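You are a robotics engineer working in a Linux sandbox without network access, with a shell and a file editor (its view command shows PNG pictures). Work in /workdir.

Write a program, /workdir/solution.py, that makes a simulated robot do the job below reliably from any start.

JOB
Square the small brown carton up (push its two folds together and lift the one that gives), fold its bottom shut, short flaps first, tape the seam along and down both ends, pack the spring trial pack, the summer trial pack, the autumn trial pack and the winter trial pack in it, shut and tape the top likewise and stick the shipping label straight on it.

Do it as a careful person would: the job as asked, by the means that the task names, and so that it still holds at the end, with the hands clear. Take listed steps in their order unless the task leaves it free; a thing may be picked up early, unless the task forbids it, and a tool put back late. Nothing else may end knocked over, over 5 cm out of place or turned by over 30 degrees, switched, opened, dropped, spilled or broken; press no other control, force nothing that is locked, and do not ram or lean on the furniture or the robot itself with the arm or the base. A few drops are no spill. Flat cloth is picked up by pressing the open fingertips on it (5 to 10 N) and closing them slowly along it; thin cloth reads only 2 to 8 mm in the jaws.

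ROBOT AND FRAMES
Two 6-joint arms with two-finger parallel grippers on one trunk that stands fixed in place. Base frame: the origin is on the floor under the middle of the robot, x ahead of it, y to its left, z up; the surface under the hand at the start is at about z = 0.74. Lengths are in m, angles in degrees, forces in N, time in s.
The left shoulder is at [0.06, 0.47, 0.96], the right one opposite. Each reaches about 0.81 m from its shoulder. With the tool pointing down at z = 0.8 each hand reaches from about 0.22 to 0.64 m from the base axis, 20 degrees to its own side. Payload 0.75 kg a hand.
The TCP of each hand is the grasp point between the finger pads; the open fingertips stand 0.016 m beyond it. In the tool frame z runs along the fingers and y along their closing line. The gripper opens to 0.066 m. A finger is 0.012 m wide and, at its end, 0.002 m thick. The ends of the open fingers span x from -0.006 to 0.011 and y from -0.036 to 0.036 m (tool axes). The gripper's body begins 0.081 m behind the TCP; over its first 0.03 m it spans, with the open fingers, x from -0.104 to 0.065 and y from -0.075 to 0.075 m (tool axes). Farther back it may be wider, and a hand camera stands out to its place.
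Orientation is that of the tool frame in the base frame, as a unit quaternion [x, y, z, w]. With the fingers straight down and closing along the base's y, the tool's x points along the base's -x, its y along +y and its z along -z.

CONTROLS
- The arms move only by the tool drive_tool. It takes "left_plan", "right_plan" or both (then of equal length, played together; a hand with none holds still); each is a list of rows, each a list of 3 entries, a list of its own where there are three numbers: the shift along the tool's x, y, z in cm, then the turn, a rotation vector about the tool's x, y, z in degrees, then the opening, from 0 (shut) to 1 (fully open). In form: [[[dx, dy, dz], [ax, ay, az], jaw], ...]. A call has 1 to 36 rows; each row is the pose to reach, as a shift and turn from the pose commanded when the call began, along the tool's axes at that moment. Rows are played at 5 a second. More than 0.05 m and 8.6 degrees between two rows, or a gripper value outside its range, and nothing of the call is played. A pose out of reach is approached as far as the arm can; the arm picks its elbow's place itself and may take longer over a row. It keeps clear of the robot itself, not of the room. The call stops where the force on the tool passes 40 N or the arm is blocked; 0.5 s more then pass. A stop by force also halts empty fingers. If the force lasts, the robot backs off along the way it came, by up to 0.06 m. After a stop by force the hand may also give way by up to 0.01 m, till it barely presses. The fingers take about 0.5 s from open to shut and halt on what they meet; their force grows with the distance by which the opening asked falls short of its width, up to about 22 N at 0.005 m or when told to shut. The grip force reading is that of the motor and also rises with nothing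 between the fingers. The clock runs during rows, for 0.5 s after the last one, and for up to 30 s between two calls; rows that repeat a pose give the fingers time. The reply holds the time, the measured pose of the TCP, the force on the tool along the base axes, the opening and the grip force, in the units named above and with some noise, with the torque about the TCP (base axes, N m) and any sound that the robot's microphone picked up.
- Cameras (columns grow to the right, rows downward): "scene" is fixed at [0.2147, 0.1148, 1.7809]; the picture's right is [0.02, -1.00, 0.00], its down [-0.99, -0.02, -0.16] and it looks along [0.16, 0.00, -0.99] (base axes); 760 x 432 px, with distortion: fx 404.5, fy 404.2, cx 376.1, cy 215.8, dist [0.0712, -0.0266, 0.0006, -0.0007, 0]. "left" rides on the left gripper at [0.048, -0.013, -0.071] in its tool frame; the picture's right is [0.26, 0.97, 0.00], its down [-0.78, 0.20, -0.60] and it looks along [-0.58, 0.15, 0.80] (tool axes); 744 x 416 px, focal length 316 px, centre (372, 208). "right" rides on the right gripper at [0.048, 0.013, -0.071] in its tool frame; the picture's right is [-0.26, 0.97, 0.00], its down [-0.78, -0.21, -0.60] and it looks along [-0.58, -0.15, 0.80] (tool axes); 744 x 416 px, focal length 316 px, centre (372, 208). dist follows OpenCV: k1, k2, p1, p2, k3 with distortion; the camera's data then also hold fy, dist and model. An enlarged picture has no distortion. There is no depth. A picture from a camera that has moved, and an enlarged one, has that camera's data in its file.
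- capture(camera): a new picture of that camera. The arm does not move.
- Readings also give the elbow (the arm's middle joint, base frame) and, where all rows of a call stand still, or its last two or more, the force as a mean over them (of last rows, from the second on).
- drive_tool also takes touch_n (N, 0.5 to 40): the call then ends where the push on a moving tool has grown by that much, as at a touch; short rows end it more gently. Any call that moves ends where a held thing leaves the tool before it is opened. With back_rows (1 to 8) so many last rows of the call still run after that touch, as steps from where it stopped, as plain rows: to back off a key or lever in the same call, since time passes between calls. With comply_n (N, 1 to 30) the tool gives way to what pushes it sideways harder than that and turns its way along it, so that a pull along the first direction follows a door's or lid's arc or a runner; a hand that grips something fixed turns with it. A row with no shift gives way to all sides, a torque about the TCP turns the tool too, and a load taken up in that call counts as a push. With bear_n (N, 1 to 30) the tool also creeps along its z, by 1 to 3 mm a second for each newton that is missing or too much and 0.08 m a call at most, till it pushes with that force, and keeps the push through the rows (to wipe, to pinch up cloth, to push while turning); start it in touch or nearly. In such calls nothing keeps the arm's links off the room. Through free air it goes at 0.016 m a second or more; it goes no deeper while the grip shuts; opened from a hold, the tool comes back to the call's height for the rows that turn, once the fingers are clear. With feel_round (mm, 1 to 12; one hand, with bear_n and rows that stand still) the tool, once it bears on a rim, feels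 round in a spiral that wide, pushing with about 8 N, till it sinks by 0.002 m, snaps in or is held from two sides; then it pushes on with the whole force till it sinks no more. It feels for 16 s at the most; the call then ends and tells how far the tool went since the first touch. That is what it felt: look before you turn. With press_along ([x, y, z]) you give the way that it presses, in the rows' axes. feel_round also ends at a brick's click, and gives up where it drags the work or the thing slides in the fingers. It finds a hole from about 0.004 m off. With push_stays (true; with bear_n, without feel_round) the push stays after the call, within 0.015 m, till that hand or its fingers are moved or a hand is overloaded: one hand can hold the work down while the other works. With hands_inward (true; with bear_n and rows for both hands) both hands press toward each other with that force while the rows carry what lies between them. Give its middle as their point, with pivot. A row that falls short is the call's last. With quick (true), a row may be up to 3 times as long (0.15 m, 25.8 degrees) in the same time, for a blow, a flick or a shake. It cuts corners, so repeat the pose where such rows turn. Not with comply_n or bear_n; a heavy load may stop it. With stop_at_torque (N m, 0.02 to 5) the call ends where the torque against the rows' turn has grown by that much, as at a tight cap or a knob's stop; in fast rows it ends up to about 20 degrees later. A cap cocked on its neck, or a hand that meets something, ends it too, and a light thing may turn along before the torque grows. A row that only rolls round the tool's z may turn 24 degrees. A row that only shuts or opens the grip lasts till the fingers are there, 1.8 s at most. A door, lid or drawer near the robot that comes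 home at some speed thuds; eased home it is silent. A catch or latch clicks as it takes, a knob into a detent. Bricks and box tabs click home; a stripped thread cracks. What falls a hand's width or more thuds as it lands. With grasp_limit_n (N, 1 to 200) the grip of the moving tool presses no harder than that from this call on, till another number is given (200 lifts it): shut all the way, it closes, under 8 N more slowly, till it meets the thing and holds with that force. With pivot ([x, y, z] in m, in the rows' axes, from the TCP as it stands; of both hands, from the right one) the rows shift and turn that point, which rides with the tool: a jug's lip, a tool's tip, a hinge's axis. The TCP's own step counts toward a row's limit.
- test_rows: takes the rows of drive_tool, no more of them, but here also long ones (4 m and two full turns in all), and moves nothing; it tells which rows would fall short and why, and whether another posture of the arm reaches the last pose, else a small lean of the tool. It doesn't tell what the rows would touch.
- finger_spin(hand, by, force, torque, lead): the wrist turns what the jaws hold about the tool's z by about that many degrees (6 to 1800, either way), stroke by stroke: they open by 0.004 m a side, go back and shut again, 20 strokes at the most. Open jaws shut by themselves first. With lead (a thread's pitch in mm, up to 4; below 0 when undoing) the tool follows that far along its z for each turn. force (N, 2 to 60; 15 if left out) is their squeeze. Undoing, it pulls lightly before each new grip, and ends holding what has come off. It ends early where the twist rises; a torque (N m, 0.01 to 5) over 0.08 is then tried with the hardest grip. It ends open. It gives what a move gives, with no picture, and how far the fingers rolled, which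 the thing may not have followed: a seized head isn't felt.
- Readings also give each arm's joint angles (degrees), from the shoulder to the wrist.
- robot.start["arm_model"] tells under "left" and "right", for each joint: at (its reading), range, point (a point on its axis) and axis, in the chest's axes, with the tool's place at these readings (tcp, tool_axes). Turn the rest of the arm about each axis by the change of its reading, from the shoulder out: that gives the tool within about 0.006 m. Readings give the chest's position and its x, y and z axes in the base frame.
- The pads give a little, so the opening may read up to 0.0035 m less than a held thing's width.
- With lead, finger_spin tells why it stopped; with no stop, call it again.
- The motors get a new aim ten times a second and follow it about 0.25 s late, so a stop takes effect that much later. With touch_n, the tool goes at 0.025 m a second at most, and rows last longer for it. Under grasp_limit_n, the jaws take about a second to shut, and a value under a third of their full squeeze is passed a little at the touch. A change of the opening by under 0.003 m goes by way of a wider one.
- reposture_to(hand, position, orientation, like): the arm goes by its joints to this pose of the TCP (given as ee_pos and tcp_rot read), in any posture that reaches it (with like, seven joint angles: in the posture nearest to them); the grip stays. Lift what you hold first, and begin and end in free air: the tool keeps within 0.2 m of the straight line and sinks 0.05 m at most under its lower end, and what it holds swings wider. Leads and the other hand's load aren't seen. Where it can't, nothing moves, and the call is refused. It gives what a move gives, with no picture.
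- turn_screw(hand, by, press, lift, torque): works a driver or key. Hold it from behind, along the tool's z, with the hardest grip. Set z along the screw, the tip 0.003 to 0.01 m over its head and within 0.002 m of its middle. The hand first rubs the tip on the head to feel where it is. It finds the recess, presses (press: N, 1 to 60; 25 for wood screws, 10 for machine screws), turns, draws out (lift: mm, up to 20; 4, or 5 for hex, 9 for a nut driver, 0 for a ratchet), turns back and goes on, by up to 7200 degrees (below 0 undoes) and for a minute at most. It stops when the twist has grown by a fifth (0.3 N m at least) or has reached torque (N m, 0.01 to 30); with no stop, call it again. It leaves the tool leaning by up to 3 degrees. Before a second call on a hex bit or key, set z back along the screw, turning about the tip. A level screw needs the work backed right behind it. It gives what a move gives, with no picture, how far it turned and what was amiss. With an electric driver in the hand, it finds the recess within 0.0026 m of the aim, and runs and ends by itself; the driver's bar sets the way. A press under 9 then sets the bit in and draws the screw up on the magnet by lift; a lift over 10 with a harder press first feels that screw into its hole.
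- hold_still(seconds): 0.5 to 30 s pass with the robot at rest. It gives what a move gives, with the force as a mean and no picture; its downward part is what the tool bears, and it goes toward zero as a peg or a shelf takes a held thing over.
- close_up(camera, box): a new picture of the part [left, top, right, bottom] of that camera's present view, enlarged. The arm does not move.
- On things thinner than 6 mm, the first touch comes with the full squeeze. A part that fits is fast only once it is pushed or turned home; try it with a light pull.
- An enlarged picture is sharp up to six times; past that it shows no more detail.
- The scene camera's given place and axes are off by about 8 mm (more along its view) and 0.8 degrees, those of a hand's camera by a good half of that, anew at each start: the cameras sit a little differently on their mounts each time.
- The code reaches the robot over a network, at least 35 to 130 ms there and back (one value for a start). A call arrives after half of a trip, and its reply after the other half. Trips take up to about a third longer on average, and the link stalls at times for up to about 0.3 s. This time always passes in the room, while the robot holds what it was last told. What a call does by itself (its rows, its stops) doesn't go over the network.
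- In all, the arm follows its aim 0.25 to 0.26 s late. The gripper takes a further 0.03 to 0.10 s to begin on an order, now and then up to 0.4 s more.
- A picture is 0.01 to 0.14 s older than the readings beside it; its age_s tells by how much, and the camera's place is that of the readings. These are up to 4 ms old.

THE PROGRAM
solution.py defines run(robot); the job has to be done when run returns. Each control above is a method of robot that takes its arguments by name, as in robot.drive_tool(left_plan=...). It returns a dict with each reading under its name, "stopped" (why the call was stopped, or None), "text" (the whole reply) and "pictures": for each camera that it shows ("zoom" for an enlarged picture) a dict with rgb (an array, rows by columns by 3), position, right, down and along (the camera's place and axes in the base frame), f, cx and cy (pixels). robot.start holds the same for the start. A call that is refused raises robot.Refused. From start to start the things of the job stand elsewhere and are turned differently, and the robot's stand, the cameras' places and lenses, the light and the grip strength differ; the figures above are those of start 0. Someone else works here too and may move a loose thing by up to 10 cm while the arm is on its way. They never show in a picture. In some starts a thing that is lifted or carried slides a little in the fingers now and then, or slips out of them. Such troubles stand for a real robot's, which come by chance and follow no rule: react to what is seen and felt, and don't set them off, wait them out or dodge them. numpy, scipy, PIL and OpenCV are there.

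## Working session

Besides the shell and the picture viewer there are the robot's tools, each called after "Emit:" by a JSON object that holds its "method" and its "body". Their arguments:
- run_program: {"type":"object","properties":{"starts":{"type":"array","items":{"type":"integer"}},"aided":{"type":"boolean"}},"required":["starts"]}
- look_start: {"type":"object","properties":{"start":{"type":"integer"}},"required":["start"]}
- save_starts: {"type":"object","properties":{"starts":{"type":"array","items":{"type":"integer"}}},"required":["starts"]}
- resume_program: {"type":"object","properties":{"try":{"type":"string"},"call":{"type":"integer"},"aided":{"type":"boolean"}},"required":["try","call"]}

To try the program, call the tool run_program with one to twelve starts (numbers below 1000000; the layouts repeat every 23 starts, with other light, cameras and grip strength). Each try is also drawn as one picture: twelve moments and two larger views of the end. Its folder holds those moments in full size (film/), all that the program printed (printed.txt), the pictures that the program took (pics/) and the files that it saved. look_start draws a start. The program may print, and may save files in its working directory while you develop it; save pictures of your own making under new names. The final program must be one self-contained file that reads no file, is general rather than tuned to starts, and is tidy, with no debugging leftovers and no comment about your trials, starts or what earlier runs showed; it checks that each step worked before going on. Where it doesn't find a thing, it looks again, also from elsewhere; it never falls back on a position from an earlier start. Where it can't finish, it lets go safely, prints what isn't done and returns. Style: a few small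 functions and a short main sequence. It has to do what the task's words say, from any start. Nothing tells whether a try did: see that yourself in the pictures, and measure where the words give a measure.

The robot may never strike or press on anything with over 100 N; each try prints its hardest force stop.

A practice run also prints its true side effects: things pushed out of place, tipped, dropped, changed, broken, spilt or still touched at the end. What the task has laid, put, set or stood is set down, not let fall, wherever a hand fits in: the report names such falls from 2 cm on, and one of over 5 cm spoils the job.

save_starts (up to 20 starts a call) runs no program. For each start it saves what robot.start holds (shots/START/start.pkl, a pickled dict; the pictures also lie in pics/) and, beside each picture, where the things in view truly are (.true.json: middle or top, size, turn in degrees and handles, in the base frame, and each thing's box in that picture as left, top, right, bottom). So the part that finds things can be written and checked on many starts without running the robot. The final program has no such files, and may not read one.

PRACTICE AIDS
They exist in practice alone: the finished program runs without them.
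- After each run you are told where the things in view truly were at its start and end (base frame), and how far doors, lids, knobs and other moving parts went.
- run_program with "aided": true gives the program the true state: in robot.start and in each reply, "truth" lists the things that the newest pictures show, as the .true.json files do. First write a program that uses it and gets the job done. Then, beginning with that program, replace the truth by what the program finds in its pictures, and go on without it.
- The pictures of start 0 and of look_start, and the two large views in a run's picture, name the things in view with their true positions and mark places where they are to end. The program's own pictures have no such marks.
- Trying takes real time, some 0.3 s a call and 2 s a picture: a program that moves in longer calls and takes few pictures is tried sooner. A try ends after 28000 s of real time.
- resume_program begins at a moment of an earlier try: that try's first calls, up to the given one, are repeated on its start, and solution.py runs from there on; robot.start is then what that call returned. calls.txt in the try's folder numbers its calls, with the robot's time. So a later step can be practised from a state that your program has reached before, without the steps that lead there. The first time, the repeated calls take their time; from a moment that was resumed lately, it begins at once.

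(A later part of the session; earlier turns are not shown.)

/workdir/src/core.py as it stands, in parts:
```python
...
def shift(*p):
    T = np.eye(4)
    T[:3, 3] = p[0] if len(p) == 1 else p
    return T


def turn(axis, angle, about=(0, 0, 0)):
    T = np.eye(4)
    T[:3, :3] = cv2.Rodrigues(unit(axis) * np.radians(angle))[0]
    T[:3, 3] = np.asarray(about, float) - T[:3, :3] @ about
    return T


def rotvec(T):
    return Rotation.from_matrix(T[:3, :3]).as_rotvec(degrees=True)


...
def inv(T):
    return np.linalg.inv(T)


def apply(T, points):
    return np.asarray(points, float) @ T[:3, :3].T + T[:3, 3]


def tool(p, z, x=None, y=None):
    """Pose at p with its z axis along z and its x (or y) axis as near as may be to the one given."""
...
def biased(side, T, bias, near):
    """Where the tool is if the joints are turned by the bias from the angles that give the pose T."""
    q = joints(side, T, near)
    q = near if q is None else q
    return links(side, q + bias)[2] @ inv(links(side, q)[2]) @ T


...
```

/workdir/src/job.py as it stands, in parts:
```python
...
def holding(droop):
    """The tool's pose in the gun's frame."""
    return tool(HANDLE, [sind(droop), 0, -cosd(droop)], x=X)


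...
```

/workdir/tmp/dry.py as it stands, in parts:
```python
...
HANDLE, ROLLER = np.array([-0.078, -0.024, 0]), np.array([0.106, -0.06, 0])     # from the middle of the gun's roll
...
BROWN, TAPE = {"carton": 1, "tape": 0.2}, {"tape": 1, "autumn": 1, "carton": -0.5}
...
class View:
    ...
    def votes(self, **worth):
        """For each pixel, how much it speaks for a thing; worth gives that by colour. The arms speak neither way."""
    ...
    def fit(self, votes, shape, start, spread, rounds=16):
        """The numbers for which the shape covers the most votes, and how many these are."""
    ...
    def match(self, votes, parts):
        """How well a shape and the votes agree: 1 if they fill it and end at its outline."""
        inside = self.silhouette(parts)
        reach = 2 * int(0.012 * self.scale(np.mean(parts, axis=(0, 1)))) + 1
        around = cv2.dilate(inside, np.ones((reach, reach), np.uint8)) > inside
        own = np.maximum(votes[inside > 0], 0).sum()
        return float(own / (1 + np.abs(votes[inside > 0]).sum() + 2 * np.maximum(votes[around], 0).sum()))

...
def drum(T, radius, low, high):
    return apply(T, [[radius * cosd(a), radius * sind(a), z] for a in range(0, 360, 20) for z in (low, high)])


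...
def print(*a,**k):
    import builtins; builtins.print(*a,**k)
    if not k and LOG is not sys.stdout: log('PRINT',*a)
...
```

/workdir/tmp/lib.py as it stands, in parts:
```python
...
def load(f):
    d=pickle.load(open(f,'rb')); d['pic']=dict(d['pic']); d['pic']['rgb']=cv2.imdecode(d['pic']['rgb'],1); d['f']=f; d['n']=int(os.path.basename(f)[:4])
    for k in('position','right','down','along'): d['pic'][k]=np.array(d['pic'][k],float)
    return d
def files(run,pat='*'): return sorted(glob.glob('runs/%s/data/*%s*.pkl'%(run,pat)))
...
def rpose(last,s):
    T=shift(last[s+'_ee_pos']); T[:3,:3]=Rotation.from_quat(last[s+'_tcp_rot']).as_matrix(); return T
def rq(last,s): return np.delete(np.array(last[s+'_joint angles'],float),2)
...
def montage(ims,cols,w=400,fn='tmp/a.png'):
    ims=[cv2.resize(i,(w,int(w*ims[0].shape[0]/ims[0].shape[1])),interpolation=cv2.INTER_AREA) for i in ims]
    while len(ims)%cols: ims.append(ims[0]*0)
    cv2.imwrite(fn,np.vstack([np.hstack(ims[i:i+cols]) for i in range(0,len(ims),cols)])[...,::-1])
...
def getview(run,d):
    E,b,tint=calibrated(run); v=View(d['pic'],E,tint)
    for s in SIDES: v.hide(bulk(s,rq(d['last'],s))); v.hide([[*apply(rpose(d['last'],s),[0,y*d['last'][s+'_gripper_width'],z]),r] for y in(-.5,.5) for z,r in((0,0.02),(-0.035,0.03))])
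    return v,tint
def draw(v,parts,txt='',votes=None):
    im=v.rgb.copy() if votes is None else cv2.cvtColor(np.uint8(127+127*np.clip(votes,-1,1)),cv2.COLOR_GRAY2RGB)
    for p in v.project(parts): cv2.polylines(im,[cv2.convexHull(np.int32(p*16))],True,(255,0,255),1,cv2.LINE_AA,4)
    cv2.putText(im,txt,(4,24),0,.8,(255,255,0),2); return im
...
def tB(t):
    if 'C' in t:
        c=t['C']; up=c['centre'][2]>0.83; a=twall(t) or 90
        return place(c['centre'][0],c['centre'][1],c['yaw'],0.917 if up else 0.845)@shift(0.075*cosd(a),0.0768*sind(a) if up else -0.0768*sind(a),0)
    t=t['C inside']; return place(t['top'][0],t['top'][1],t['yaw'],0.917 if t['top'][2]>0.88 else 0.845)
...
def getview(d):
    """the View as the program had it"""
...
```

```bash
cd /workdir && cat src/eye.py
```

```text
# ------------------------------------------------------------------ seeing

COLOURS = {"table": (0, 0), "grey": (0.14, -0.14), "carton": (0.34, -0.49), "tape": (0.52, -0.86), "red": (1.04, -0.22),
           "spring": (-0.32, -0.81), "summer": (0.35, -1.5), "autumn": (0.75, -1.0), "winter": (-0.38, 0.33)}   # log of red and blue over green, less the table's
BROWN, TAPE = {"carton": 1, "tape": 0.2}, {"tape": 1, "autumn": 1, "carton": -0.5}
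FINGERS = np.array([[x, way * y, z] for xs, y, z in (((0.008, -0.001), 0.001, 0.0145), ((0.0147, -0.0123), 0.0142, -0.0155))
                    for way in (1, -1) for x in xs])                  # corners of the shut fingers' ends
SQUARE = np.array([[-1, -1], [1, -1], [1, 1], [-1, 1]]) / 2


def grid(xs, ys, z):
    return np.stack(np.broadcast_arrays(np.array(xs)[:, None], np.array(ys), z), -1)


def bulk(side, q):
    """Balls (x, y, z, radius) that hold an arm and its gripper, without the fingers."""
    elbow, wrist, T = links(side, q)
    path = [shoulder(side), elbow[:3, 3], wrist[:3, 3], apply(T, -0.12 * Z)]
    middles = np.vstack([np.linspace(a, b, 7) for a, b in zip(path, path[1:])])
    return np.vstack([np.c_[middles, np.linspace(0.06, 0.04, 21)], np.c_[apply(T, BODY), np.full(len(BODY), 0.025)]])


def clearance(origin, points, balls):
    """How far the lines of sight from the origin to the points stay clear of the balls."""
    rays = (points - origin) / np.linalg.norm(points - origin, axis=1, keepdims=True)
    return (np.linalg.norm(np.cross(rays[:, None], balls[:, :3] - origin), axis=2) - balls[:, 3]).min(axis=1)


class View:
    """A picture and its camera."""

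    def __init__(self, picture, error=np.eye(4), tint=None):
        self.rgb = picture["rgb"]
        self.camera = error @ tool(picture["position"], picture["along"], y=picture["down"])
        self.focal, self.centre = np.array([picture["f"], picture.get("fy", picture["f"])]), np.array([picture["cx"], picture["cy"]])
        self.lens = picture.get("dist", np.zeros(5))
        self.size = np.array(self.rgb.shape[1::-1])
        smooth = cv2.GaussianBlur(self.rgb.astype(np.float32), (0, 0), 0.8)
        self.light = smooth.mean(axis=2)
        self.chroma = np.log((smooth[..., ::2] + 2) / (smooth[..., 1:2] + 2))
        self.hidden = np.zeros(self.light.shape, np.uint8)
        self.tint = tint or self.table_colour()

    def project(self, points):
        p = (np.asarray(points) - self.camera[:3, 3]) @ self.camera[:3, :3]
        p = p[..., :2] / np.maximum(p[..., 2:], 0.01)
        r = np.minimum((p * p).sum(axis=-1, keepdims=True), 1.5)
        return self.centre + self.focal * p * (1 + r * (self.lens[0] + r * (self.lens[1] + r * self.lens[4])))

    def holds(self, points):
        return (np.abs(self.project(points) / self.size - 0.5) < 0.49).all()

    def scale(self, point):
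        """Pixels per metre at a point."""
        return float(self.focal[0] / np.linalg.norm(point - self.camera[:3, 3]))

    def sample(self, image, points):
        return cv2.remap(image, self.project(points).astype(np.float32), None, cv2.INTER_LINEAR)

    def table_colour(self):
        """Chroma and brightness of the table, which tell the camera's colour cast and exposure."""
        points = grid(np.arange(0.33, 0.62, 0.005), np.arange(-0.55, 0.45, 0.005), TABLE)
        chroma, light = self.sample(self.chroma, points), self.sample(self.light, points)
        blue = (np.linalg.norm(chroma - [-0.15, 0.11], axis=2) < 0.13) & (light > 0.5 * np.percentile(light[light > 0], 75))
        return np.median(chroma[blue], axis=0), np.median(light[blue])

    def hide(self, balls):
        for *middle, radius in balls:
            cv2.circle(self.hidden, tuple(self.project(middle).astype(int).tolist()), int(1.1 * radius * self.scale(middle)), 1, -1)

    def votes(self, **worth):
        """For each pixel, how much it speaks for a thing; worth gives that by colour. The arms speak neither way."""
        worth = {"table": -1.0, "grey": -0.7, **worth}
        plane = grid(np.arange(-2, 2, 0.02), np.arange(-2, 2, 0.02), 0)[..., :2] - COLOURS["grey"]
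        odds = {name: sum(np.exp(-np.linalg.norm(plane - depth * (np.array(colour) - COLOURS["grey"]), axis=2) / 0.025) for depth in (0.9, 1.25))
                for name, colour in COLOURS.items()}
        total, where = sum(odds.values()), ((self.chroma - self.tint[0] + 2) / 0.02)[..., ::-1].astype(np.float32)
        vote, grey = (cv2.remap((share / total).astype(np.float32), where, None, cv2.INTER_LINEAR)
                      for share in (sum(worth.get(name, -0.3) * odds[name] for name in odds if name != "grey"), odds["grey"]))
        white = np.clip(4 * (self.light / self.tint[1] - 1.05), 0, 1)
        return vote + grey * (white * worth.get("white", worth["grey"]) + (1 - white) * worth["grey"] * (1 - self.hidden))

    def silhouette(self, parts, shrink=1):
        """Where a shape is seen that is made of convex parts, each given by its corners."""
        mask = np.zeros(-(-self.size[::-1] // shrink), np.uint8)
        for part in np.round(16 * (self.project(parts) - (shrink - 1) / 2) / shrink).astype(np.int32):
            cv2.fillConvexPoly(mask, cv2.convexHull(part), 1, shift=4)
        return mask

    def fit(self, votes, shape, start, spread, rounds=16):
        """The numbers for which the shape covers the most votes, and how many these are."""
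        small = cv2.resize(votes, tuple((-(-self.size // 2)).tolist()), interpolation=cv2.INTER_AREA)
        start, spread = np.array(start, float), np.array(spread, float)

        def score(x):
            return float(small[self.silhouette(shape(*(start + spread * x)), 2).view(bool)].sum()) - 2 * x @ x

        random, mean, cover = np.random.default_rng(0), np.zeros(len(start)), np.eye(len(start))
        for _ in range(rounds):
            best = np.array(sorted(random.multivariate_normal(mean, cover, 12 + 4 * len(start)), key=score)[-3 - len(start):])
            cover = 0.55 * cover + 0.45 * (best - mean).T @ (best - mean) / len(best)
            mean = best.mean(axis=0)
        return start + spread * mean, score(mean)

    def match(self, votes, parts):
        """How well a shape and the votes agree: 1 if they fill it and end at its outline."""
        inside = self.silhouette(parts)
        reach = 2 * int(0.012 * self.scale(np.mean(parts, axis=(0, 1)))) + 1
        around = cv2.dilate(inside, np.ones((reach, reach), np.uint8)) > inside
        own = np.maximum(votes[inside > 0], 0).sum()
        return float(own / (1 + np.abs(votes[inside > 0]).sum() + 2 * np.maximum(votes[around], 0).sum()))

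    def scan(self, votes, size, z, xs, ys, yaws):
        """Place (x, y, yaw) of the level rectangle of this size that holds the most votes and has the fewest around it."""
        xs, ys = (np.arange(low - size[0], high + size[0], 0.004) for low, high in (xs, ys))
        flat, n = self.sample(votes, grid(xs, ys, z)), int(size[0] / 0.004)
        reach = 0.004 * np.arange(-n * 3 // 4 - 4, n * 3 // 4 + 5)
        found = []
        for yaw in yaws:
            out = (np.abs(apply(turn(Z, -yaw), grid(reach, reach, 0))[..., :2]) - np.array(size) / 2).max(axis=2)
            score = (cv2.filter2D(flat, -1, np.float32(out < 0)) - cv2.filter2D(np.maximum(flat, 0), -1, np.float32(np.abs(out - 0.01) < 0.008)))[n:-n, n:-n]
            i, j = np.unravel_index(score.argmax(), score.shape)
            found.append((score[i, j], xs[i + n], ys[j + n], yaw))
        return max(found)[1:]

    def wedge(self, corners, tip, reach):
        """The pixel of a dark wedge's tip, looked for around where its corners (those at the tip first) are expected, and how sure it is."""
        mm, corners = self.scale(corners[0]) / 1000, self.project(corners)
        hull, end = cv2.convexHull(np.float32(corners), returnPoints=False)[:, 0], corners[:4].mean(axis=0)
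        colour = cv2.GaussianBlur(np.float32(self.rgb), (0, 0), 1.2)
        tone = np.log(colour.mean(axis=2) + 1.2 * np.ptp(colour, axis=2) + 8)
        slope = np.array([cv2.Sobel(tone, -1, 1, 0), cv2.Sobel(tone, -1, 0, 1)]) * mm / 4
        slope /= np.linalg.norm(slope, axis=0) + 0.25
        steps = np.arange(-int(1000 * reach * mm), int(1000 * reach * mm) + 1)
        score, total = np.zeros((len(steps),) * 2), 1e-6
        for i, j in zip(hull, np.roll(hull, -1)):
            along, length = unit(corners[j] - corners[i]), np.linalg.norm(corners[j] - corners[i])
            for p in corners[i] + np.arange(0.7 * mm, length * (min(i, j) < 4), 1.4 * mm)[:, None] * along:
                weight = np.exp(-np.linalg.norm(p - end) / mm / 18)
                across = [cv2.getRectSubPix(part, score.shape, tuple(p)) for part in slope]
                score, total = score + weight * (across[0] * along[1] - across[1] * along[0]), total + weight
        v, u = np.unravel_index(cv2.GaussianBlur(score, (0, 0), 1).argmax(), score.shape)
        return self.project(tip) + steps[[u, v]], score[v, u] / total


# ------------------------------------------------------------------ shapes

def block(T, size):
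    """Corners of a block that stands at T."""
    return apply(T, np.array([[*corner, z] for corner in SQUARE for z in (0, 1)]) * size)


def drum(T, radius, low, high):
    return apply(T, [[radius * cosd(a), radius * sind(a), z] for a in range(0, 360, 20) for z in (low, high)])


def lying(x, y, yaw, angle):
    """Frame of the lying carton's lower long wall, given the place of the carton's middle."""
    return place(x, y, yaw) @ shift(-WIDTH / 2 * cosd(angle), 0, 0)


def tube_shape(x, y, yaw, angle):
    corners = block(np.eye(4), [LENGTH + 0.005, HEIGHT + 2 * FLAP, 1])
    corners = corners * [1, 1, 0.005] + corners[:, 2:] * WIDTH * [cosd(angle), 0, sind(abs(angle))]
    return apply(lying(x, y, yaw, angle), [corners])


def box_shape(z, x, y, yaw, skew, *flaps):
    """The standing carton with its upper hinges at z; its near, right, far and left flaps are folded in by their angles."""
    hinges = np.c_[SQUARE * (2 * np.array(HINGE) + BOARD), np.zeros(4)] @ [[1, 0, 0], [sind(skew), cosd(skew), 0], [0, 0, 1]]
    ends, down, flaps = np.roll(hinges, -1, axis=0), (TABLE - z) * Z, np.array(flaps)[:, None]
    along = (ends - hinges) / np.linalg.norm(ends - hinges, axis=1, keepdims=True)
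    up = FLAP * (cosd(flaps) * Z + sind(flaps) * along[:, [1, 0, 2]] * [-1, 1, 0])
    a, b = hinges + 0.004 * along, ends - 0.004 * along
    parts = [np.stack([hinges, ends, ends + down, hinges + down], axis=1), np.stack([a, b, b + up, a + up], axis=1)]
    return apply(place(x, y, yaw, z), np.vstack(parts + [[hinges + down]] * int(z < TABLE + UPRIGHT + 0.01)))


def gun_shape(G):
    """The red parts of the tape gun: the hub of its roll and its handle."""
    return np.array([drum(G, 0.0365, 0.024, 0.026), np.resize(block(G @ shift(-0.125, -0.0247, -0.014), [0.13, 0.019, 0.028]), (36, 3))])


# ----------------------------------------------------------- finding things

class Eye:
    """Finds the things of the job, mostly in close-ups of the scene camera."""

    def __init__(self, rig):
        self.rig, self.error, self.whole = rig, np.eye(4), View(rig.look("scene"))
        self.tints, self.edge, self.random = {"scene": self.whole.tint}, None, np.random.default_rng(0)
        self.lying, self.standing = None, None            # the carton as it was last seen
        self.packed = {}                                  # for each pack in the carton, its end and its height

    def view(self, points=None, margin=0.04):
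        """A new picture of the whole scene, or a close-up of these points."""
        box = None
        if points is not None:
            points, size = np.reshape(points, (-1, 3)), self.whole.size
            p = self.whole.project(points)
            half = size * np.max([*((np.ptp(p, axis=0) / 2 + margin * self.whole.scale(points[0])) / size), 1 / 12])
            if half[0] < 0.45 * size[0]:
                middle = np.clip((p.min(axis=0) + p.max(axis=0)) / 2, half, size - half)
                box = np.r_[middle - half, middle + half].astype(int).tolist()
        view = View(self.rig.look("scene", box), self.error, self.tints["scene"])
        for s in SIDES:
            view.hide(bulk(s, self.rig.angles(s)))
            view.hide([[*apply(self.rig.pose(s), [0, y * self.rig.width(s), z]), 0.02 - z / 3] for y in (-0.5, 0.5) for z in (0, -0.035)])
        return view

    def hand_view(self, side):
        view = View(self.rig.look(side), self.rig.pose(side) @ inv(self.rig.reading(side)), self.tints.get(side))
        view.hidden[:] = 1
        return view

    def from_above(self, side, x, y):
        """A picture of a place on the table, taken by a hand."""
        away = np.array([x, y, 0]) - shoulder(side) * [1, 1, 0]
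        p = shoulder(side) + unit(away) * np.clip(np.linalg.norm(away) - 0.22, 0.2, 0.42) + 0.07 * Z
        self.rig.fly(**{side: finger(p, heading(away), 0)}, jaw=1.0)
        view = self.hand_view(side)
        park(self.rig, side)
        return view

    def search(self, what, find, side, *places):
        """Find a thing with the scene camera or, failing that, with a hand's camera from above these places."""
        found = find(self.view(), self.view)
        for x, y in places:
            if found is None:
                view = self.from_above(side, x, y)
                found = find(view, lambda *_: view)
        if found is None:
            raise Failed(what + " is not seen")
        return found

    # calibration

    def choose_rest(self):
        """Have the right arm wait farther out if it would hide the table from the scene camera."""
        work = np.vstack([grid(np.arange(0.27, 0.62, 0.04), np.arange(-0.5, 0.46, 0.04), 0.78).reshape(-1, 3),
                          grid(np.arange(0.24, 0.52, 0.02), np.arange(-0.22, 0.14, 0.02), 0.9).reshape(-1, 3)])
        rests = [self.rig.rest["right"]] + [finger([0.06 + 0.22 * cosd(a), -0.47 - 0.22 * sind(a), 1.0], -a, 30) for a in (25, 50, 75, 95)]
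        hidden = [np.mean(clearance(self.whole.camera[:3, 3], work, bulk("right", posture("right", T))) < 0) for T in rests]
        self.rig.rest["right"] = rests[np.argmin(hidden + 0.015 * np.arange(len(rests)))]

    def showings(self, side):
        """Varied poses in which the scene camera sees the shut fingertips from the side."""
        m, origin, other, poses = mirror(side), self.whole.camera[:3, 3], SIDES[side == "left"], []
        for x, y, z, toward, lean, roll in self.random.uniform([0.28, -0.02, 0.89, -30, 15, -130], [0.52, 0.46, 0.97, 110, 80, 130], (500, 6)):
            T = finger([x, -m * y, z], m * toward, lean, m * roll)
            q, p = posture(side, T), self.whole.project(T[:3, 3])
            if (margin(q) > 12 and q[2] < 140 and abs(q[3]) < 100 and q[4] > 15 and lowest(T) > 0.88
                    and (np.abs(p / self.whole.size - 0.5) < 0.42).all() and np.linalg.norm(np.cross(unit(T[:3, 3] - origin), T[:3, 2])) > 0.65
                    and clearance(origin, T[None, :3, 3], np.vstack([bulk(side, q), bulk(other, self.rig.angles(other))])) > 0):
                poses.append((T, q))
        chosen = poses[:1]
        while len(chosen) < min(9, len(poses)):
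            chosen.append(max(poses, key=lambda a: min(np.linalg.norm((a[1] - q) * [2, 2, 2, 1, 1, 0.3]) for _, q in chosen)))
        return [T for T, _ in sorted(chosen, key=lambda a: a[1][5])]

    def show(self, side):
        """Show the fingertips to the scene camera; returns the readings and the picture for each pose."""
        rig, shown = self.rig, []
        for T in self.showings(side):
            rig.fly(**{side: T}, jaw=0.0)
            shown.append((side, rig.reading(side), rig.angles(side), self.view(rig.reading(side)[:3, 3], 0.08)))
        park(rig, side)
        return shown

    def calibrate(self, shown):
        """Learn the errors of the scene camera's pose and of the joint readings from where the fingertips are seen."""
        def errors(x):
            x, origin = x * np.r_[[0.008] * 3, [0.6] * 3, [0.9, 0.3, 0.4, 2.0, 1.3, 0] * 2], shift(self.whole.camera[:3, 3])
            return origin @ twist(x) @ inv(origin), dict(zip(SIDES, x[6:].reshape(2, 6)))

        def expected(x):
            error, bias = errors(x)
            return [(view, inv(error) @ biased(s, T, bias[s], q)) for s, T, q, view in shown]

        def misses(x):
            return np.array([(view.project(apply(T, TIP * Z)) - p) / view.scale(T[:3, 3]) for (view, T), p in zip(expected(x), tips)])

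        x = np.zeros(18)
        for reach in (0.05, 0.008):
            tips, sure = map(np.array, zip(*[view.wedge(apply(T, FINGERS), apply(T, TIP * Z), reach) for view, T in expected(x)]))
            weight = np.clip(sure / 0.3 - 1, 0, 1)[:, None] / 0.0006
            for loss in ("soft_l1", "cauchy"):
                x = least_squares(lambda x: np.r_[(weight * misses(x)).ravel(), x], x, loss=loss, f_scale=2.0, xtol=1e-3).x
        good = [s for (s, *_), miss, score in zip(shown, misses(x), sure) if np.linalg.norm(miss) < 0.002 and score > 0.38]; log("  cal", ''.join(s[0] for s in good), (1000 * np.linalg.norm(misses(x), axis=1)).round(1), 'sure %.2f' % np.median(sure))
        if min(good.count(s) for s in SIDES) < 5:
            raise Failed("the fingertips are not seen well enough")
        self.error, self.rig.bias = errors(x)

    def find_edge(self):
        """Learn where the table's near edge is."""
        self.whole, xs = self.view(), np.arange(0.16, 0.4, 0.002)
        table = self.whole.sample(self.whole.votes(table=1, grey=-1), grid(xs, np.arange(-0.3, 0.45, 0.004), TABLE))
        self.edge = xs[np.argmin(np.cumsum((table > 0.3).mean(axis=1) - 0.15))]

    def trim_wrist(self, side):
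        """Learn the error of the last joint's reading from how the lying carton is turned in the hand's picture."""
        for _ in range(3):
            self.tube()
            view = self.from_above(side, *self.lying[:2])
            self.tints[side], votes = view.tint, view.votes(**BROWN)
            x = view.fit(votes, lambda *p: tube_shape(*p, self.lying[3]), self.lying[:3], [0.015, 0.015, 6], 12)[0]; log("  trim", side, x - self.lying[:3], view.match(votes, tube_shape(*x, self.lying[3])))
            if view.match(votes, tube_shape(*x, self.lying[3])) > 0.8 and close(place(*x), place(*self.lying[:3]), 0.045, 15):
                self.rig.bias[side][5] += mirror(side) * (x[2] - self.lying[2])
                return

    # packs

    def pack_votes(self, view, name):
        return view.votes(**{**dict.fromkeys(PACKS, -0.1), name: 1, "white": 0.1, "tape": 0.5 if name == "autumn" else 0, "grey": -0.4})

    def fit_pack(self, view, name, P, lies, spread):
        """The best of the ways in which a pack may lie near P (turn and size): how well it matches, its frame and its size."""
        votes, fits = self.pack_votes(view, name), []
        for by, size in lies:
            x, score = view.fit(votes, lambda *x: [block(place(*x), size)], numbers(P @ turn(Z, by)), [spread, spread, 1500 * spread], 12)
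            fits.append((score, view.match(votes, [block(place(*x), size)]), place(*x), size))
        return max(fits, key=lambda fit: fit[0])[1:]

    def spot_pack(self, view, name):
        x = view.scan(self.pack_votes(view, name), PACK[:2], TABLE + 0.025, (0.2, 0.72), (-0.25, 0.5), range(0, 180, 15))
        return self.fit_pack(view, name, place(*x), [(0, PACK), (90, PACK)], 0.008)

    def pack(self, name):
        """Where a pack is, and its size as it lies."""
        def find(view, closer):
            match, P, _ = self.spot_pack(view, name)
            if match > 0.35:
                view = closer(block(P, PACK))
                fit = self.fit_pack(view, name, P, [(0, PACK)], 0.005)
                for orders in ([[0, 1, 2]], [[0, 1, 2], [2, 1, 0], [2, 0, 1]]):          # flat, then also on a side or on end
                    if fit[0] < 0.9:
                        fit = self.fit_pack(view, name, fit[1], [(by, PACK[order]) for by in (0, 90) for order in orders], 0.008)
                self.match = fit[0]
                return fit[1:] if fit[0] > 0.65 else None

        return self.search("the %s pack" % name, find, "left", (0.4, 0.35), (0.45, 0.1), (0.6, 0.3))

    def pack_stays(self, name, P, size):
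        """Whether the left hand's camera sees the pack where it was found."""
        match, Q, _ = self.fit_pack(self.hand_view("left"), name, P, [(0, size)], 0.008); log("  stays", round(match, 2), np.array(numbers(inv(P) @ Q)))
        return match > 0.6 and close(P, Q, 0.018, 12)

    def obstacles(self, name):
        """Frames and sizes of the label feeder and of the packs on the table, but for this one."""
        view = self.view()
        found = [self.spot_pack(view, other) for other in PACKS if other != name and other not in self.packed]
        L = place(*self.spot_label(view)) @ shift(0.014, 0, 0)
        return [(P, size) for match, P, size in found if match > 0.35] + [(L, FEEDER)]

    def in_carton(self, name):
        """Whether the colour of a pack shows in the open carton."""
        B = self.standing

        def area(view):
            inside = view.sample(view.votes(**{name: 1}), apply(B, grid(np.arange(-0.1, 0.1, 0.002), np.arange(-0.07, 0.07, 0.002), -0.04))); log("  inside", name, (inside > 0.5).sum() * 0.002**2)
            return (inside > 0.5).sum() * 0.002**2

        return area(self.view(block(B, [LENGTH, WIDTH, 0]))) > 0.0015 or area(self.from_above("left", *(B[:2, 3] + [0.1, -0.12]))) > 0.001

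    # carton

    def find_tube(self):
        """Search the table for the lying carton, which may have been moved, turned or opened since it was last seen."""
        view = self.view()
        votes, last = view.votes(**BROWN), self.lying
        yaws = np.arange(-180, 0, 8) if last is None else last[2] + np.arange(-80, 81, 8)
        starts = [[*view.scan(votes, (0.37, 0.25), TABLE + 0.02, (0.25, 0.6), (-0.35, 0.2), yaws), 2]]
        starts += [] if last is None else [[*last[:3], angle] for angle in (25, 75)]
        x = max((view.fit(votes, tube_shape, x, [0.025, 0.025, 8, 3 + x[3] / 6], 12) for x in starts), key=lambda fit: fit[1])[0]
        if last is None:                        # the print tells the long wall from the short one
            ink = [view.sample(view.light, apply(lying(*x), grid(np.arange(u, u + 0.1, 0.002), np.arange(-0.03, 0.03, 0.002), 0.01))).std() for u in (0.1, -0.05)]
            x[2] += 180 * (ink[1] > ink[0])
        return x

    def tube(self, changed=False):
        """The lying carton: the frame of its lower long wall and the angle of its short walls."""
        for afresh in (changed or self.lying is None, True, True):
            x = self.find_tube() if afresh else self.lying
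            view = self.view(tube_shape(*x))
            votes = view.votes(**BROWN)
            x, _ = view.fit(votes, tube_shape, x, [0.012, 0.012, 4, 8]); self.match = view.match(votes, tube_shape(*x))
            if view.match(votes, tube_shape(*x)) > 0.85:
                self.lying = x
                return lying(*x), abs(x[3])
        raise Failed("the lying carton is not seen clearly")

    def box(self, state, near=None):
        """The frame of the standing carton, and the angles of its two long flaps, near and far."""
        def shape(*x):
            return box_shape(B[2, 3], *x)

        B = self.standing if near is None else near
        flaps, spread = {OPEN: ([0, 0, -10, 0], [8, 8, 15, 8]), FOLDED: ([38, 86, 38, 86], [10, 1, 10, 1]), SHUT: ([88, 90, 88, 90], [2, 1, 2, 1])}[state]
        for reach in (0.02, 0.06):
            view = self.view(shape(*numbers(B), 0, *flaps), 3 * reach)
            votes = view.votes(**BROWN)
            x = view.fit(votes, lambda *p: shape(*p, 0, *flaps), numbers(B), [reach, reach, 6 + 200 * reach], 10)[0]
            x, _ = view.fit(votes, shape, [*x, 0, *flaps], [0.005, 0.005, 3, 8 if state == OPEN else 2, *spread], 18); self.match = view.match(votes, shape(*x)); self.x = x
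            if view.match(votes, shape(*x)) > (0.8 if reach < 0.05 else 0.6):
                self.standing = place(*x[:3], B[2, 3])
                return self.standing, [self.flap_angle(view, B[2, 3], x[:4], k, x[4 + k]) for k in (0, 2)]
        raise Failed("the carton does not stand as it should")

    def flap_angle(self, view, z, x, k, outline):
        """A flap's angle, told by the dark line of its free edge or else by the carton's outline."""
        size = 2 * int(0.0035 * view.scale(np.array([*x[:2], z]))) + 1
        lines = cv2.morphologyEx(np.log(view.light + 6), cv2.MORPH_BLACKHAT, np.ones((size, size), np.uint8))
        angles = np.arange(-36, 95, 1.5)
        edges = np.array([np.linspace(*box_shape(z, *x, a, a, a, a)[4 + k, 2:], 42)[1:-1] for a in angles])
        seen = 1.0 - view.sample(view.hidden, edges)
        dark = (view.sample(cv2.GaussianBlur(np.minimum(lines, 0.6), (0, 0), size / 6), edges) * seen).sum(axis=1) / (seen.sum(axis=1) + 5)
        return angles[dark.argmax()] - 2 if dark.max() > 0.1 else outline

    def tape_on_top(self, B):
        """For points along the seam, whether tape is seen there."""
        view = self.view(block(B, [LENGTH, WIDTH, 0]))
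        strip = view.sample(view.votes(**TAPE), apply(B, grid(np.arange(-0.1, 0.101, 0.005), np.arange(-0.012, 0.013, 0.003), BOARD)))
        return (strip > 0).mean(axis=1) > 0.5

    # tape gun and label

    def fit_gun(self, view, G, turns=(0,)):
        votes = view.votes(red=1)
        fits = [view.fit(votes, lambda *x: gun_shape(place(*x, G[2, 3])), numbers(G @ turn(Z, by)), [0.01, 0.01, 10], 12) for by in turns]
        G = place(*max(fits, key=lambda fit: fit[1])[0], G[2, 3])
        return view.match(votes, gun_shape(G)), G

    def gun(self):
        """The frame of the lying tape gun, in the middle of its roll; x points to its nose."""
        def find(view, closer):
            x, y, _ = view.scan(view.votes(red=1), (0.06, 0.06), TABLE + 0.055, (0.3, 0.75), (-0.65, -0.2), [0])
            _, G = self.fit_gun(view, place(x, y, 10, TABLE + 0.029), (-30, 0, 30))
            if view.holds(gun_shape(G)):
                match, G = self.fit_gun(closer(gun_shape(G), 0.02), G); self.match = match
                return G if match > 0.7 else None

        return self.search("the tape gun", find, "right", (0.5, -0.47), (0.5, -0.25), (0.65, -0.5))

    def gun_stays(self, G):
        """Whether the right hand's camera sees the tape gun where it was found."""
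        match, H = self.fit_gun(self.hand_view("right"), G); log("  stays", round(match, 2), np.array(numbers(inv(G) @ H)))
        return match > 0.6 and close(G, H, 0.02, 10)

    def spot_label(self, view):
        return view.scan(view.votes(white=1, grey=-0.2), LABEL, TABLE + FEEDER[2], (0.45, 0.75), (0.05, 0.45), range(-45, 46, 9))

    def fit_label(self, view, L, spread):
        def shape(*x):
            return [block(place(*x, L[2, 3]), [*LABEL, 0])]

        votes = view.votes(white=1, grey=-0.4)
        x, _ = view.fit(votes, shape, numbers(L), [spread, spread, 5], 12); self.match = view.match(votes, shape(*x))
        return place(*x, L[2, 3]) if view.match(votes, shape(*x)) > 0.5 else None

    def label(self):
        """The label's frame on its feeder; x points away from its free end."""
        def find(view, closer):
            L = place(*self.spot_label(view), TABLE + FEEDER[2])
            return self.fit_label(closer(block(L, [*LABEL, 0])), L, 0.006)

        return self.search("the label", find, "left", (0.6, 0.25), (0.55, 0.4))
```

```bash
cd /workdir && cat tmp/hist.py; ls runs/094_start1/ runs/094_start1/film; grep -l "held thing left" runs/0[89]*/log.txt | head -20; grep -h -B3 "held thing left" runs/08[6-9]*/log.txt runs/09*/log.txt | cut -c1-150 | head -70
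```

```text
import pickle,sys,glob,numpy as np
from scipy.spatial.transform import Rotation as R
np.set_printoptions(precision=3,suppress=True,linewidth=200)
run,side,a,b=sys.argv[1],sys.argv[2],int(sys.argv[3]),int(sys.argv[4])
for n in range(a,b+1):
    try: d=pickle.load(open(sorted(glob.glob('runs/%s*/ck/%d.pkl'%(run,n)),key=len)[0],'rb'))[0]
    except Exception as e: continue
    l=d['last']
    for h in (['left','right'] if side=='b' else ['left' if side=='l' else 'right']):
        A=d['sent'][h]; p=np.array(l[h+'_ee_pos']); Rm=R.from_quat(l[h+'_tcp_rot']).as_matrix()
        print(n,h[0],'t%.0f'%l['clock'],p,'e',((p-A[:3,3])*1000).round(0),R.from_matrix(Rm@A[:3,:3].T).as_rotvec(degrees=True).round(0),'F',np.round(l[h+'_ft_force']),'w%.3f'%l[h+'_gripper_width'],np.round(np.delete(l[h+'_joint angles'],2)).astype(int),(l['stopped'] or '')[:40])
runs/094_start1/:
calls.txt
ck
data
film
film.png
log.txt
pics
printed.txt
solution.py

runs/094_start1/film:
00_0s.png
01_26s.png
02_70s.png
03_101s.png
04_132s.png
05_144s.png
06_168s.png
07_198s.png
08_233s.png
09_284s.png
10_362s.png
11_432s.png
runs/081_start11/log.txt
runs/086_start16/log.txt
runs/086_start8/log.txt
runs/089_start10/log.txt
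runs/092_start1/log.txt
runs/094_start1/log.txt
runs/094_start16/log.txt
runs/094_start21/log.txt
  box #200 open [ 0.346 -0.012  0.917] -92 {'l': -1, 'r': 0, 'n': 1, 'f': 0} wall 85 tilt 90
  box #202 open [ 0.346 -0.012  0.917] -92 {'l': -1, 'r': 0, 'n': 1, 'f': 0} wall 85 tilt 90
    short #205 [ 0.352 -0.015] -94 [101, 82, -2, -1] [ 0 -1  6] [-1 -1  5] 
  #207 drive_tool: stopped in row 12 (right hand): the held thing left the tool; the commanded pose is now th | 
--
  box #226 open [0.35  0.01  0.917] -85 {'l': 88, 'r': 71, 'n': 16, 'f': -1} wall 87 tilt 90
  box #228 open [0.35  0.01  0.917] -85 {'l': 88, 'r': 71, 'n': 16, 'f': -1} wall 87 tilt 90
    short #231 [0.348 0.01 ] -84 [103, 86, 16, -1] [0 1 4] [ 0 -2  4] 
  #233 drive_tool: stopped in row 12 (right hand): the held thing left the tool; the commanded pose is now th | 
--
== 9 opening the top
  box #363 open [0.336 0.037 0.845] -80 {'l': 1, 'r': 1, 'n': 0, 'f': -1} wall 89 tilt 90
  box #365 open [0.336 0.037 0.845] -80 {'l': 1, 'r': 1, 'n': 0, 'f': -1} wall 89 tilt 90
  #368 drive_tool: stopped in row 5 (left hand): the held thing left the tool; the commanded pose is now the  | 
--
  box #159 open [ 0.345 -0.003  0.917] -87 {'l': -1, 'r': -1, 'n': 0, 'f': 0} wall 86 tilt 90
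  box #161 open [ 0.345 -0.003  0.917] -87 {'l': -1, 'r': -1, 'n': 0, 'f': 0} wall 86 tilt 90
    short #164 [ 0.35  -0.003] -88 [106, 91, -2, 0] [-3  3  9] [1 0 6] 
  #166 drive_tool: stopped in row 12 (right hand): the held thing left the tool; the commanded pose is now th | 
--
== 4 making room call 60 t 131.8
  pack #62 winter 0.308 0.111 31  err (-4 1 -1.7) tilt 0 m0.86 2.0s
  stays 0.77 [0.0042 0.0071 3.3189]
  #71 drive_tool: stopped in row 10 (left hand): the held thing left the tool; the commanded pose is now the | 
--
  gun #294 0.461 -0.405 22 err (-3 -2 0.1) m0.95 2.7s
  stays 0.97 [ 0.0049  0.0013 -0.4002]
    grasp [-0.0081 -0.0019 -0.002 ] 0.0217
  #303 drive_tool: stopped in row 8 (right hand): the held thing left the tool; the commanded pose is now the | 
--
  gun #334 0.449 -0.446 35 err (-4 2 0.7) m0.95 1.9s
  stays 0.96 [ 0.0031 -0.0041 -0.8712]
    grasp [-0.0012 -0.0034 -0.0009] 0.0221
  #346 drive_tool: stopped in row 11 (right hand): the held thing left the tool; the commanded pose is now th | heard: thud
--
  box #255 open 0.378 0.007 -83 f[16 -4] true [15, -1, 88, 71] w87 t90 err (-4 -2 0.3) m0.82 1.6s
  box #258 open 0.378 0.006 -82 f[18 -5] true [15, -1, 88, 71] w87 t90 err (-5 -3 1.0) m0.68 2.4s
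    short #261 0.381 0.012 -80 [18, -1, 106, 108] [-2  4  6] [0 1 6] 
  #262 drive_tool: stopped in row 7 (right hand): the held thing left the tool; the commanded pose is now the | 
--
  gun #216 0.624 -0.474 24 err (-4 -7 0.8) m0.95 1.2s
  stays 0.96 [ 0.0023 -0.0017 -0.4169]
    grasp [-0.0103 -0.0032 -0.0035] 0.0218
  #227 drive_tool: stopped in row 8 (right hand): the held thing left the tool; the commanded pose is now the | 
--
  box #173 open 0.354 -0.017 -89 f[0 0] true [0, 0, 0, -1] w89 t90 err (1 3 -0.6) m0.91 0.6s
  box #174 open 0.355 -0.018 -88 f[-2  0] true [0, 0, 0, -1] w89 t90 err (2 2 -0.4) m0.91 0.6s
  box #176 open 0.355 -0.013 -89 f[-2  0] true [0, 0, 0, -1] w89 t90 err (2 6 -0.7) m0.91 0.6s
  #180 drive_tool: stopped in row 12 (right hand): the held thing left the tool; the commanded pose is now th | 
--
  box #173 open 0.344 -0.009 -88 f[0 1] true [1, 0, 0, -1] w88 t90 err (-6 3 0.7) m0.93 0.7s
  box #174 open 0.343 -0.008 -89 f[0 1] true [1, 0, 0, -1] w88 t90 err (-6 3 0.4) m0.93 0.6s
  box #176 open 0.344 -0.008 -88 f[0 1] true [1, 0, 0, -1] w88 t90 err (-6 3 0.9) m0.93 0.6s
  #180 drive_tool: stopped in row 12 (right hand): the held thing left the tool; the commanded pose is now th | 
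```

```bash
cd /workdir && grep -h "grasp \[" runs/089_start1/log.txt runs/09[0-3]*/log.txt | head -20; ls runs/094_start16/data | grep -E "truehold|x3"; ls runs/094_start21/data | grep -E "truehold|x3"; cat > tmp/v1.py <<'E'
exec(open('/workdir/tmp/lib.py').read())
ims=[]
for r in ('094_start16','094_start21'):
    fs=files(r,'truehold')[:3]
    ims+=[load(f)['pic']['rgb'] for f in fs]
montage(ims,3,600)
E
python3 tmp/v1.py
```

```text
    grasp [-0.0077 -0.0015 -0.001 ] 0.0218
    grasp [-0.0091 -0.0015 -0.0006] 0.0219
    grasp [-0.0089 -0.0012 -0.002 ] 0.022
    grasp [-0.0069 -0.0017  0.0011] 0.0218
    grasp [-0.0065 -0.0017  0.0009] 0.0217
    grasp [-0.0071 -0.0013  0.0011] 0.0219
0226_x3_left.pkl
0228_truehold_zoom.pkl
0230_truehold_zoom.pkl
0233_truehold_zoom.pkl
0234_x3_left.pkl
0257_x3_left.pkl
0261_truehold_zoom.pkl
0283_x3_left.pkl
0286_truehold_zoom.pkl
0308_x3_left.pkl
0311_truehold_zoom.pkl
0333_x3_left.pkl
0336_truehold_zoom.pkl
0358_x3_left.pkl
0361_truehold_zoom.pkl
0369_x3_right.pkl
0371_x3_zoom.pkl
0378_x3_zoom.pkl
0229_x3_left.pkl
0231_truehold_zoom.pkl
0233_truehold_zoom.pkl
0236_truehold_zoom.pkl
0237_x3_left.pkl
0259_x3_left.pkl
0263_truehold_zoom.pkl
0284_x3_left.pkl
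0288_truehold_zoom.pkl
0310_x3_left.pkl
0314_truehold_zoom.pkl
0336_x3_left.pkl
0341_truehold_zoom.pkl
0349_x3_right.pkl
0351_x3_zoom.pkl
0358_x3_zoom.pkl
```

View /workdir/tmp/a.png

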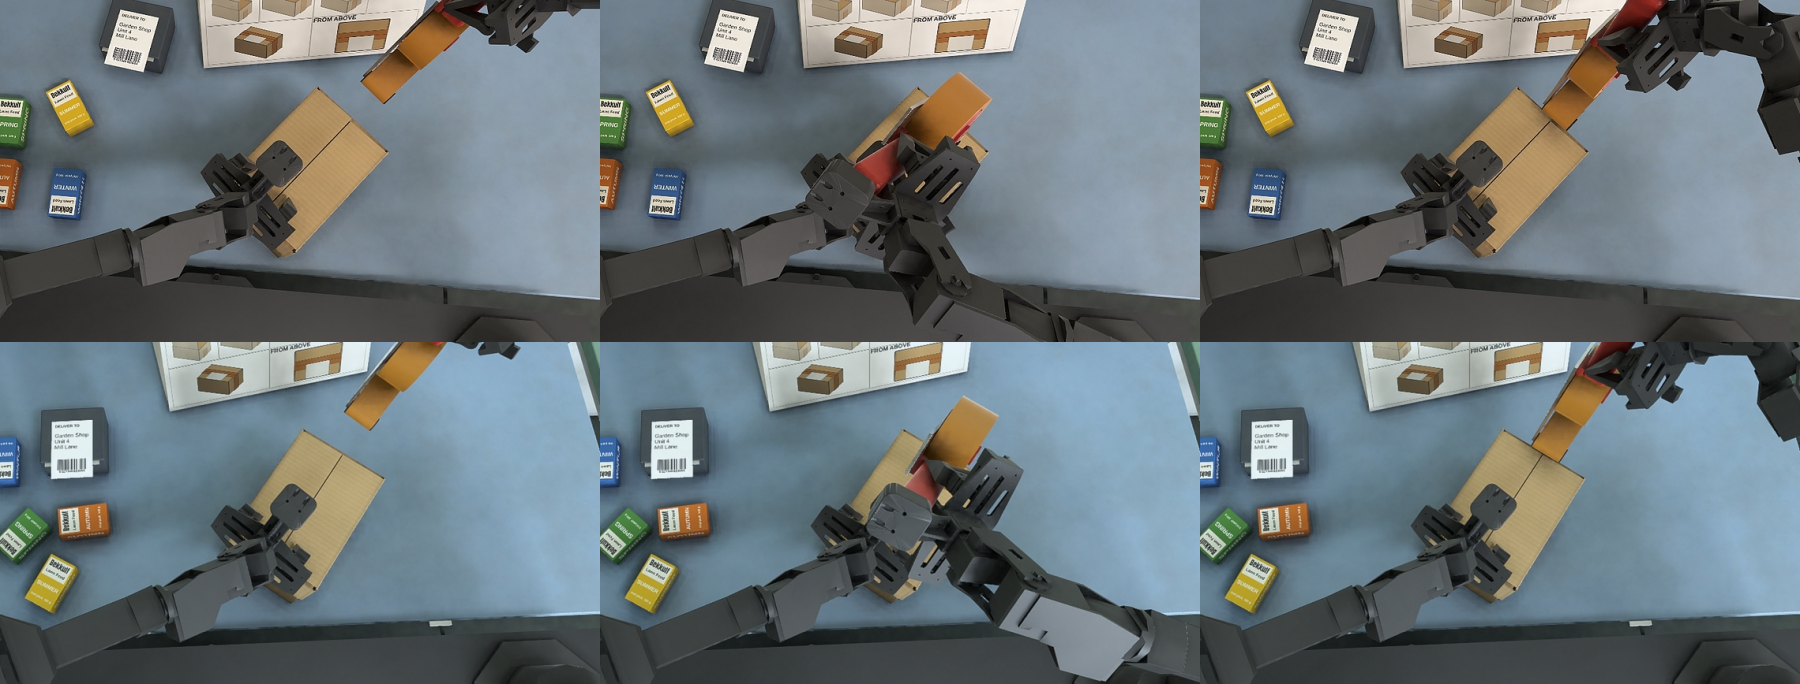

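```bash
cd /workdir && cat > tmp/v1.py <<'E'
exec(open('/workdir/tmp/lib.py').read())
ims=[load('runs/094_start%s.pkl'%f)['pic']['rgb'] for f in ('16/data/0378_x3_zoom','21/data/0349_x3_right','16/data/0234_x3_left','21/data/0336_x3_left')]
montage(ims,2,800)
E
python3 tmp/v1.py
```

```text
(no output)
```

View /workdir/tmp/a.png

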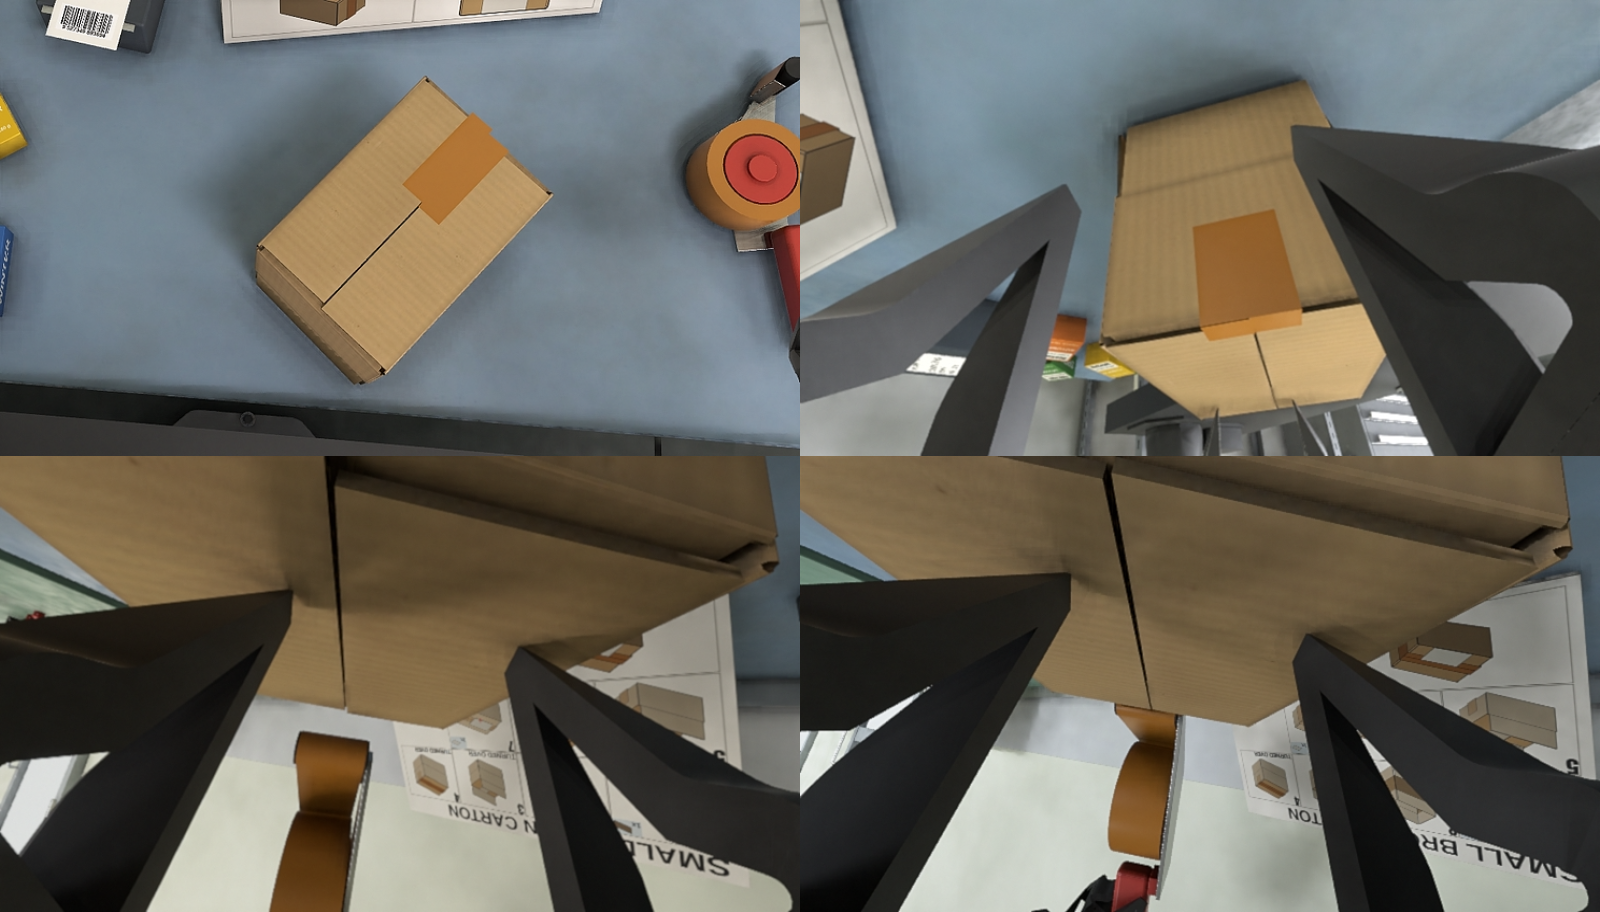

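```bash
cd /workdir && cat > tmp/v2.py <<'E'
exec(open('/workdir/tmp/lib.py').read())
def tgun(d):
    t=d['now']['red tape gun']; c=np.array(t['centre']); v=np.array(t['handles'][0])-c
    P=biased('right',rpose(d['last'],'right'),d['bias']['right'],rq(d['last'],'right'))
    y=(P@inv(holding(45)))[:3,1]
    return tool(c,v,y=y)@inv(tool([-0.036,-0.008,0],[-0.0943,-0.0167,0],y=Y)),P
def tape_shape(G):
    roller=drum(G@shift(ROLLER),0.0115,-0.024,0.024)
    strip=np.resize(apply(G,[[x,y,z] for x,y in ((0.054,-0.008),(0.106,-0.049)) for z in(-0.024,0.024)]),(36,3))
    return np.array([drum(G,0.055,-0.024,0.024),roller,strip])
ims=[]
for r in ('094_start16','094_start21'):
  for i,f in enumerate(files(r,'truehold')):
    d=load(f); v=getview(d); G,P=tgun(d); votes=v.votes(**TAPE); G0=P@inv(holding(45))
    def at(a,x,z): return G0@shift(x,0,z)@turn(Y,a,HANDLE)
    x,_=v.fit(votes,lambda *p:tape_shape(at(*p)),[4,0,0],[6,0.008,0.005],14); H=at(*x)
    e=d['eye']['standing']; B=tB(d['now'])
    print(r,d['n'],x,'match %.2f'%v.match(votes,tape_shape(H)),'roller err',(1000*(apply(inv(B)@G,ROLLER)-apply(inv(e)@H,ROLLER))).round(),'abs',(1000*(apply(inv(G)@H,ROLLER)-ROLLER)).round(),rotvec(inv(G)@H).round(1))
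    if i in(0,2,3): ims.append(draw(v,tape_shape(H))[:250,300:])
montage(ims,3,600)
E
python3 tmp/v2.py
```

```text
094_start16 228 [5.7386 0.0041 0.0065] match 0.92 roller err [-0.  3. -7.] abs [-6. -5.  1.] [-0.  -0.9 -0.3]
094_start16 230 [ 8.8127 -0.0062  0.0118] match 0.93 roller err [  9.  -5. -12.] abs [-18.  -1.  -7.] [ 0.   2.9 -0.3]
094_start16 233 [6.7708 0.0087 0.0077] match 0.88 roller err [-2. -1. -2.] abs [-3. -2. -3.] [-0.   1.   0.4]
094_start16 261 [5.8747 0.0028 0.0065] match 0.95 roller err [-1. -3. -7.] abs [-7. -3. -2.] [-0.   0.1  0.1]
094_start16 286 [5.4785 0.0022 0.005 ] match 0.96 roller err [-0. -2. -8.] abs [-8. -3. -1.] [ 0.  -0.6  0.1]
094_start16 311 [3.0827 0.0042 0.0062] match 0.95 roller err [-2. -2. -6.] abs [-6. -1. -1.] [ 0.  -0.1  0.7]
094_start16 336 [-5.127  -0.0017  0.0064] match 0.91 roller err [  0.  -2. -11.] abs [-11.  -4.   1.] [ 0.   0.1 -0.2]
094_start16 361 [-5.5969  0.0015  0.0071] match 0.95 roller err [-1. -2. -8.] abs [-8. -3. -2.] [-0.   0.7  0.2]
094_start21 231 [5.8772 0.0016 0.0025] match 0.94 roller err [-2.  0. -3.] abs [-2. -8.  3.] [-0.  -1.6 -0.2]
094_start21 233 [7.5175 0.0038 0.0071] match 0.86 roller err [-1.  1. -0.] abs [-7. -7.  2.] [-0.   0.1  0.5]
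094_start21 236 [7.3084 0.0105 0.0042] match 0.89 roller err [-4. -1.  6.] abs [ 6. -6.  1.] [ 0.  -0.4  0.5]
094_start21 263 [ 7.0323 -0.0035  0.0068] match 0.95 roller err [ 3. -2. -9.] abs [ -8. -14.   1.] [-0.  -0.8 -2.5]
094_start21 288 [ 8.2758  0.0562 -0.0007] match 0.83 roller err [16.  9. 49.] abs [ 52. -19.  -1.] [-0.  -0.1 -3.2]
094_start21 314 [7.412  0.0388 0.0033] match 0.82 roller err [10.  9. 24.] abs [ 26. -16.   0.] [ 0.   0.3 -2. ]
094_start21 341 [6.2958 0.041  0.0028] match 0.83 roller err [10. 10. 25.] abs [ 27. -15.   0.] [-0.  -0.3 -1.8]
```

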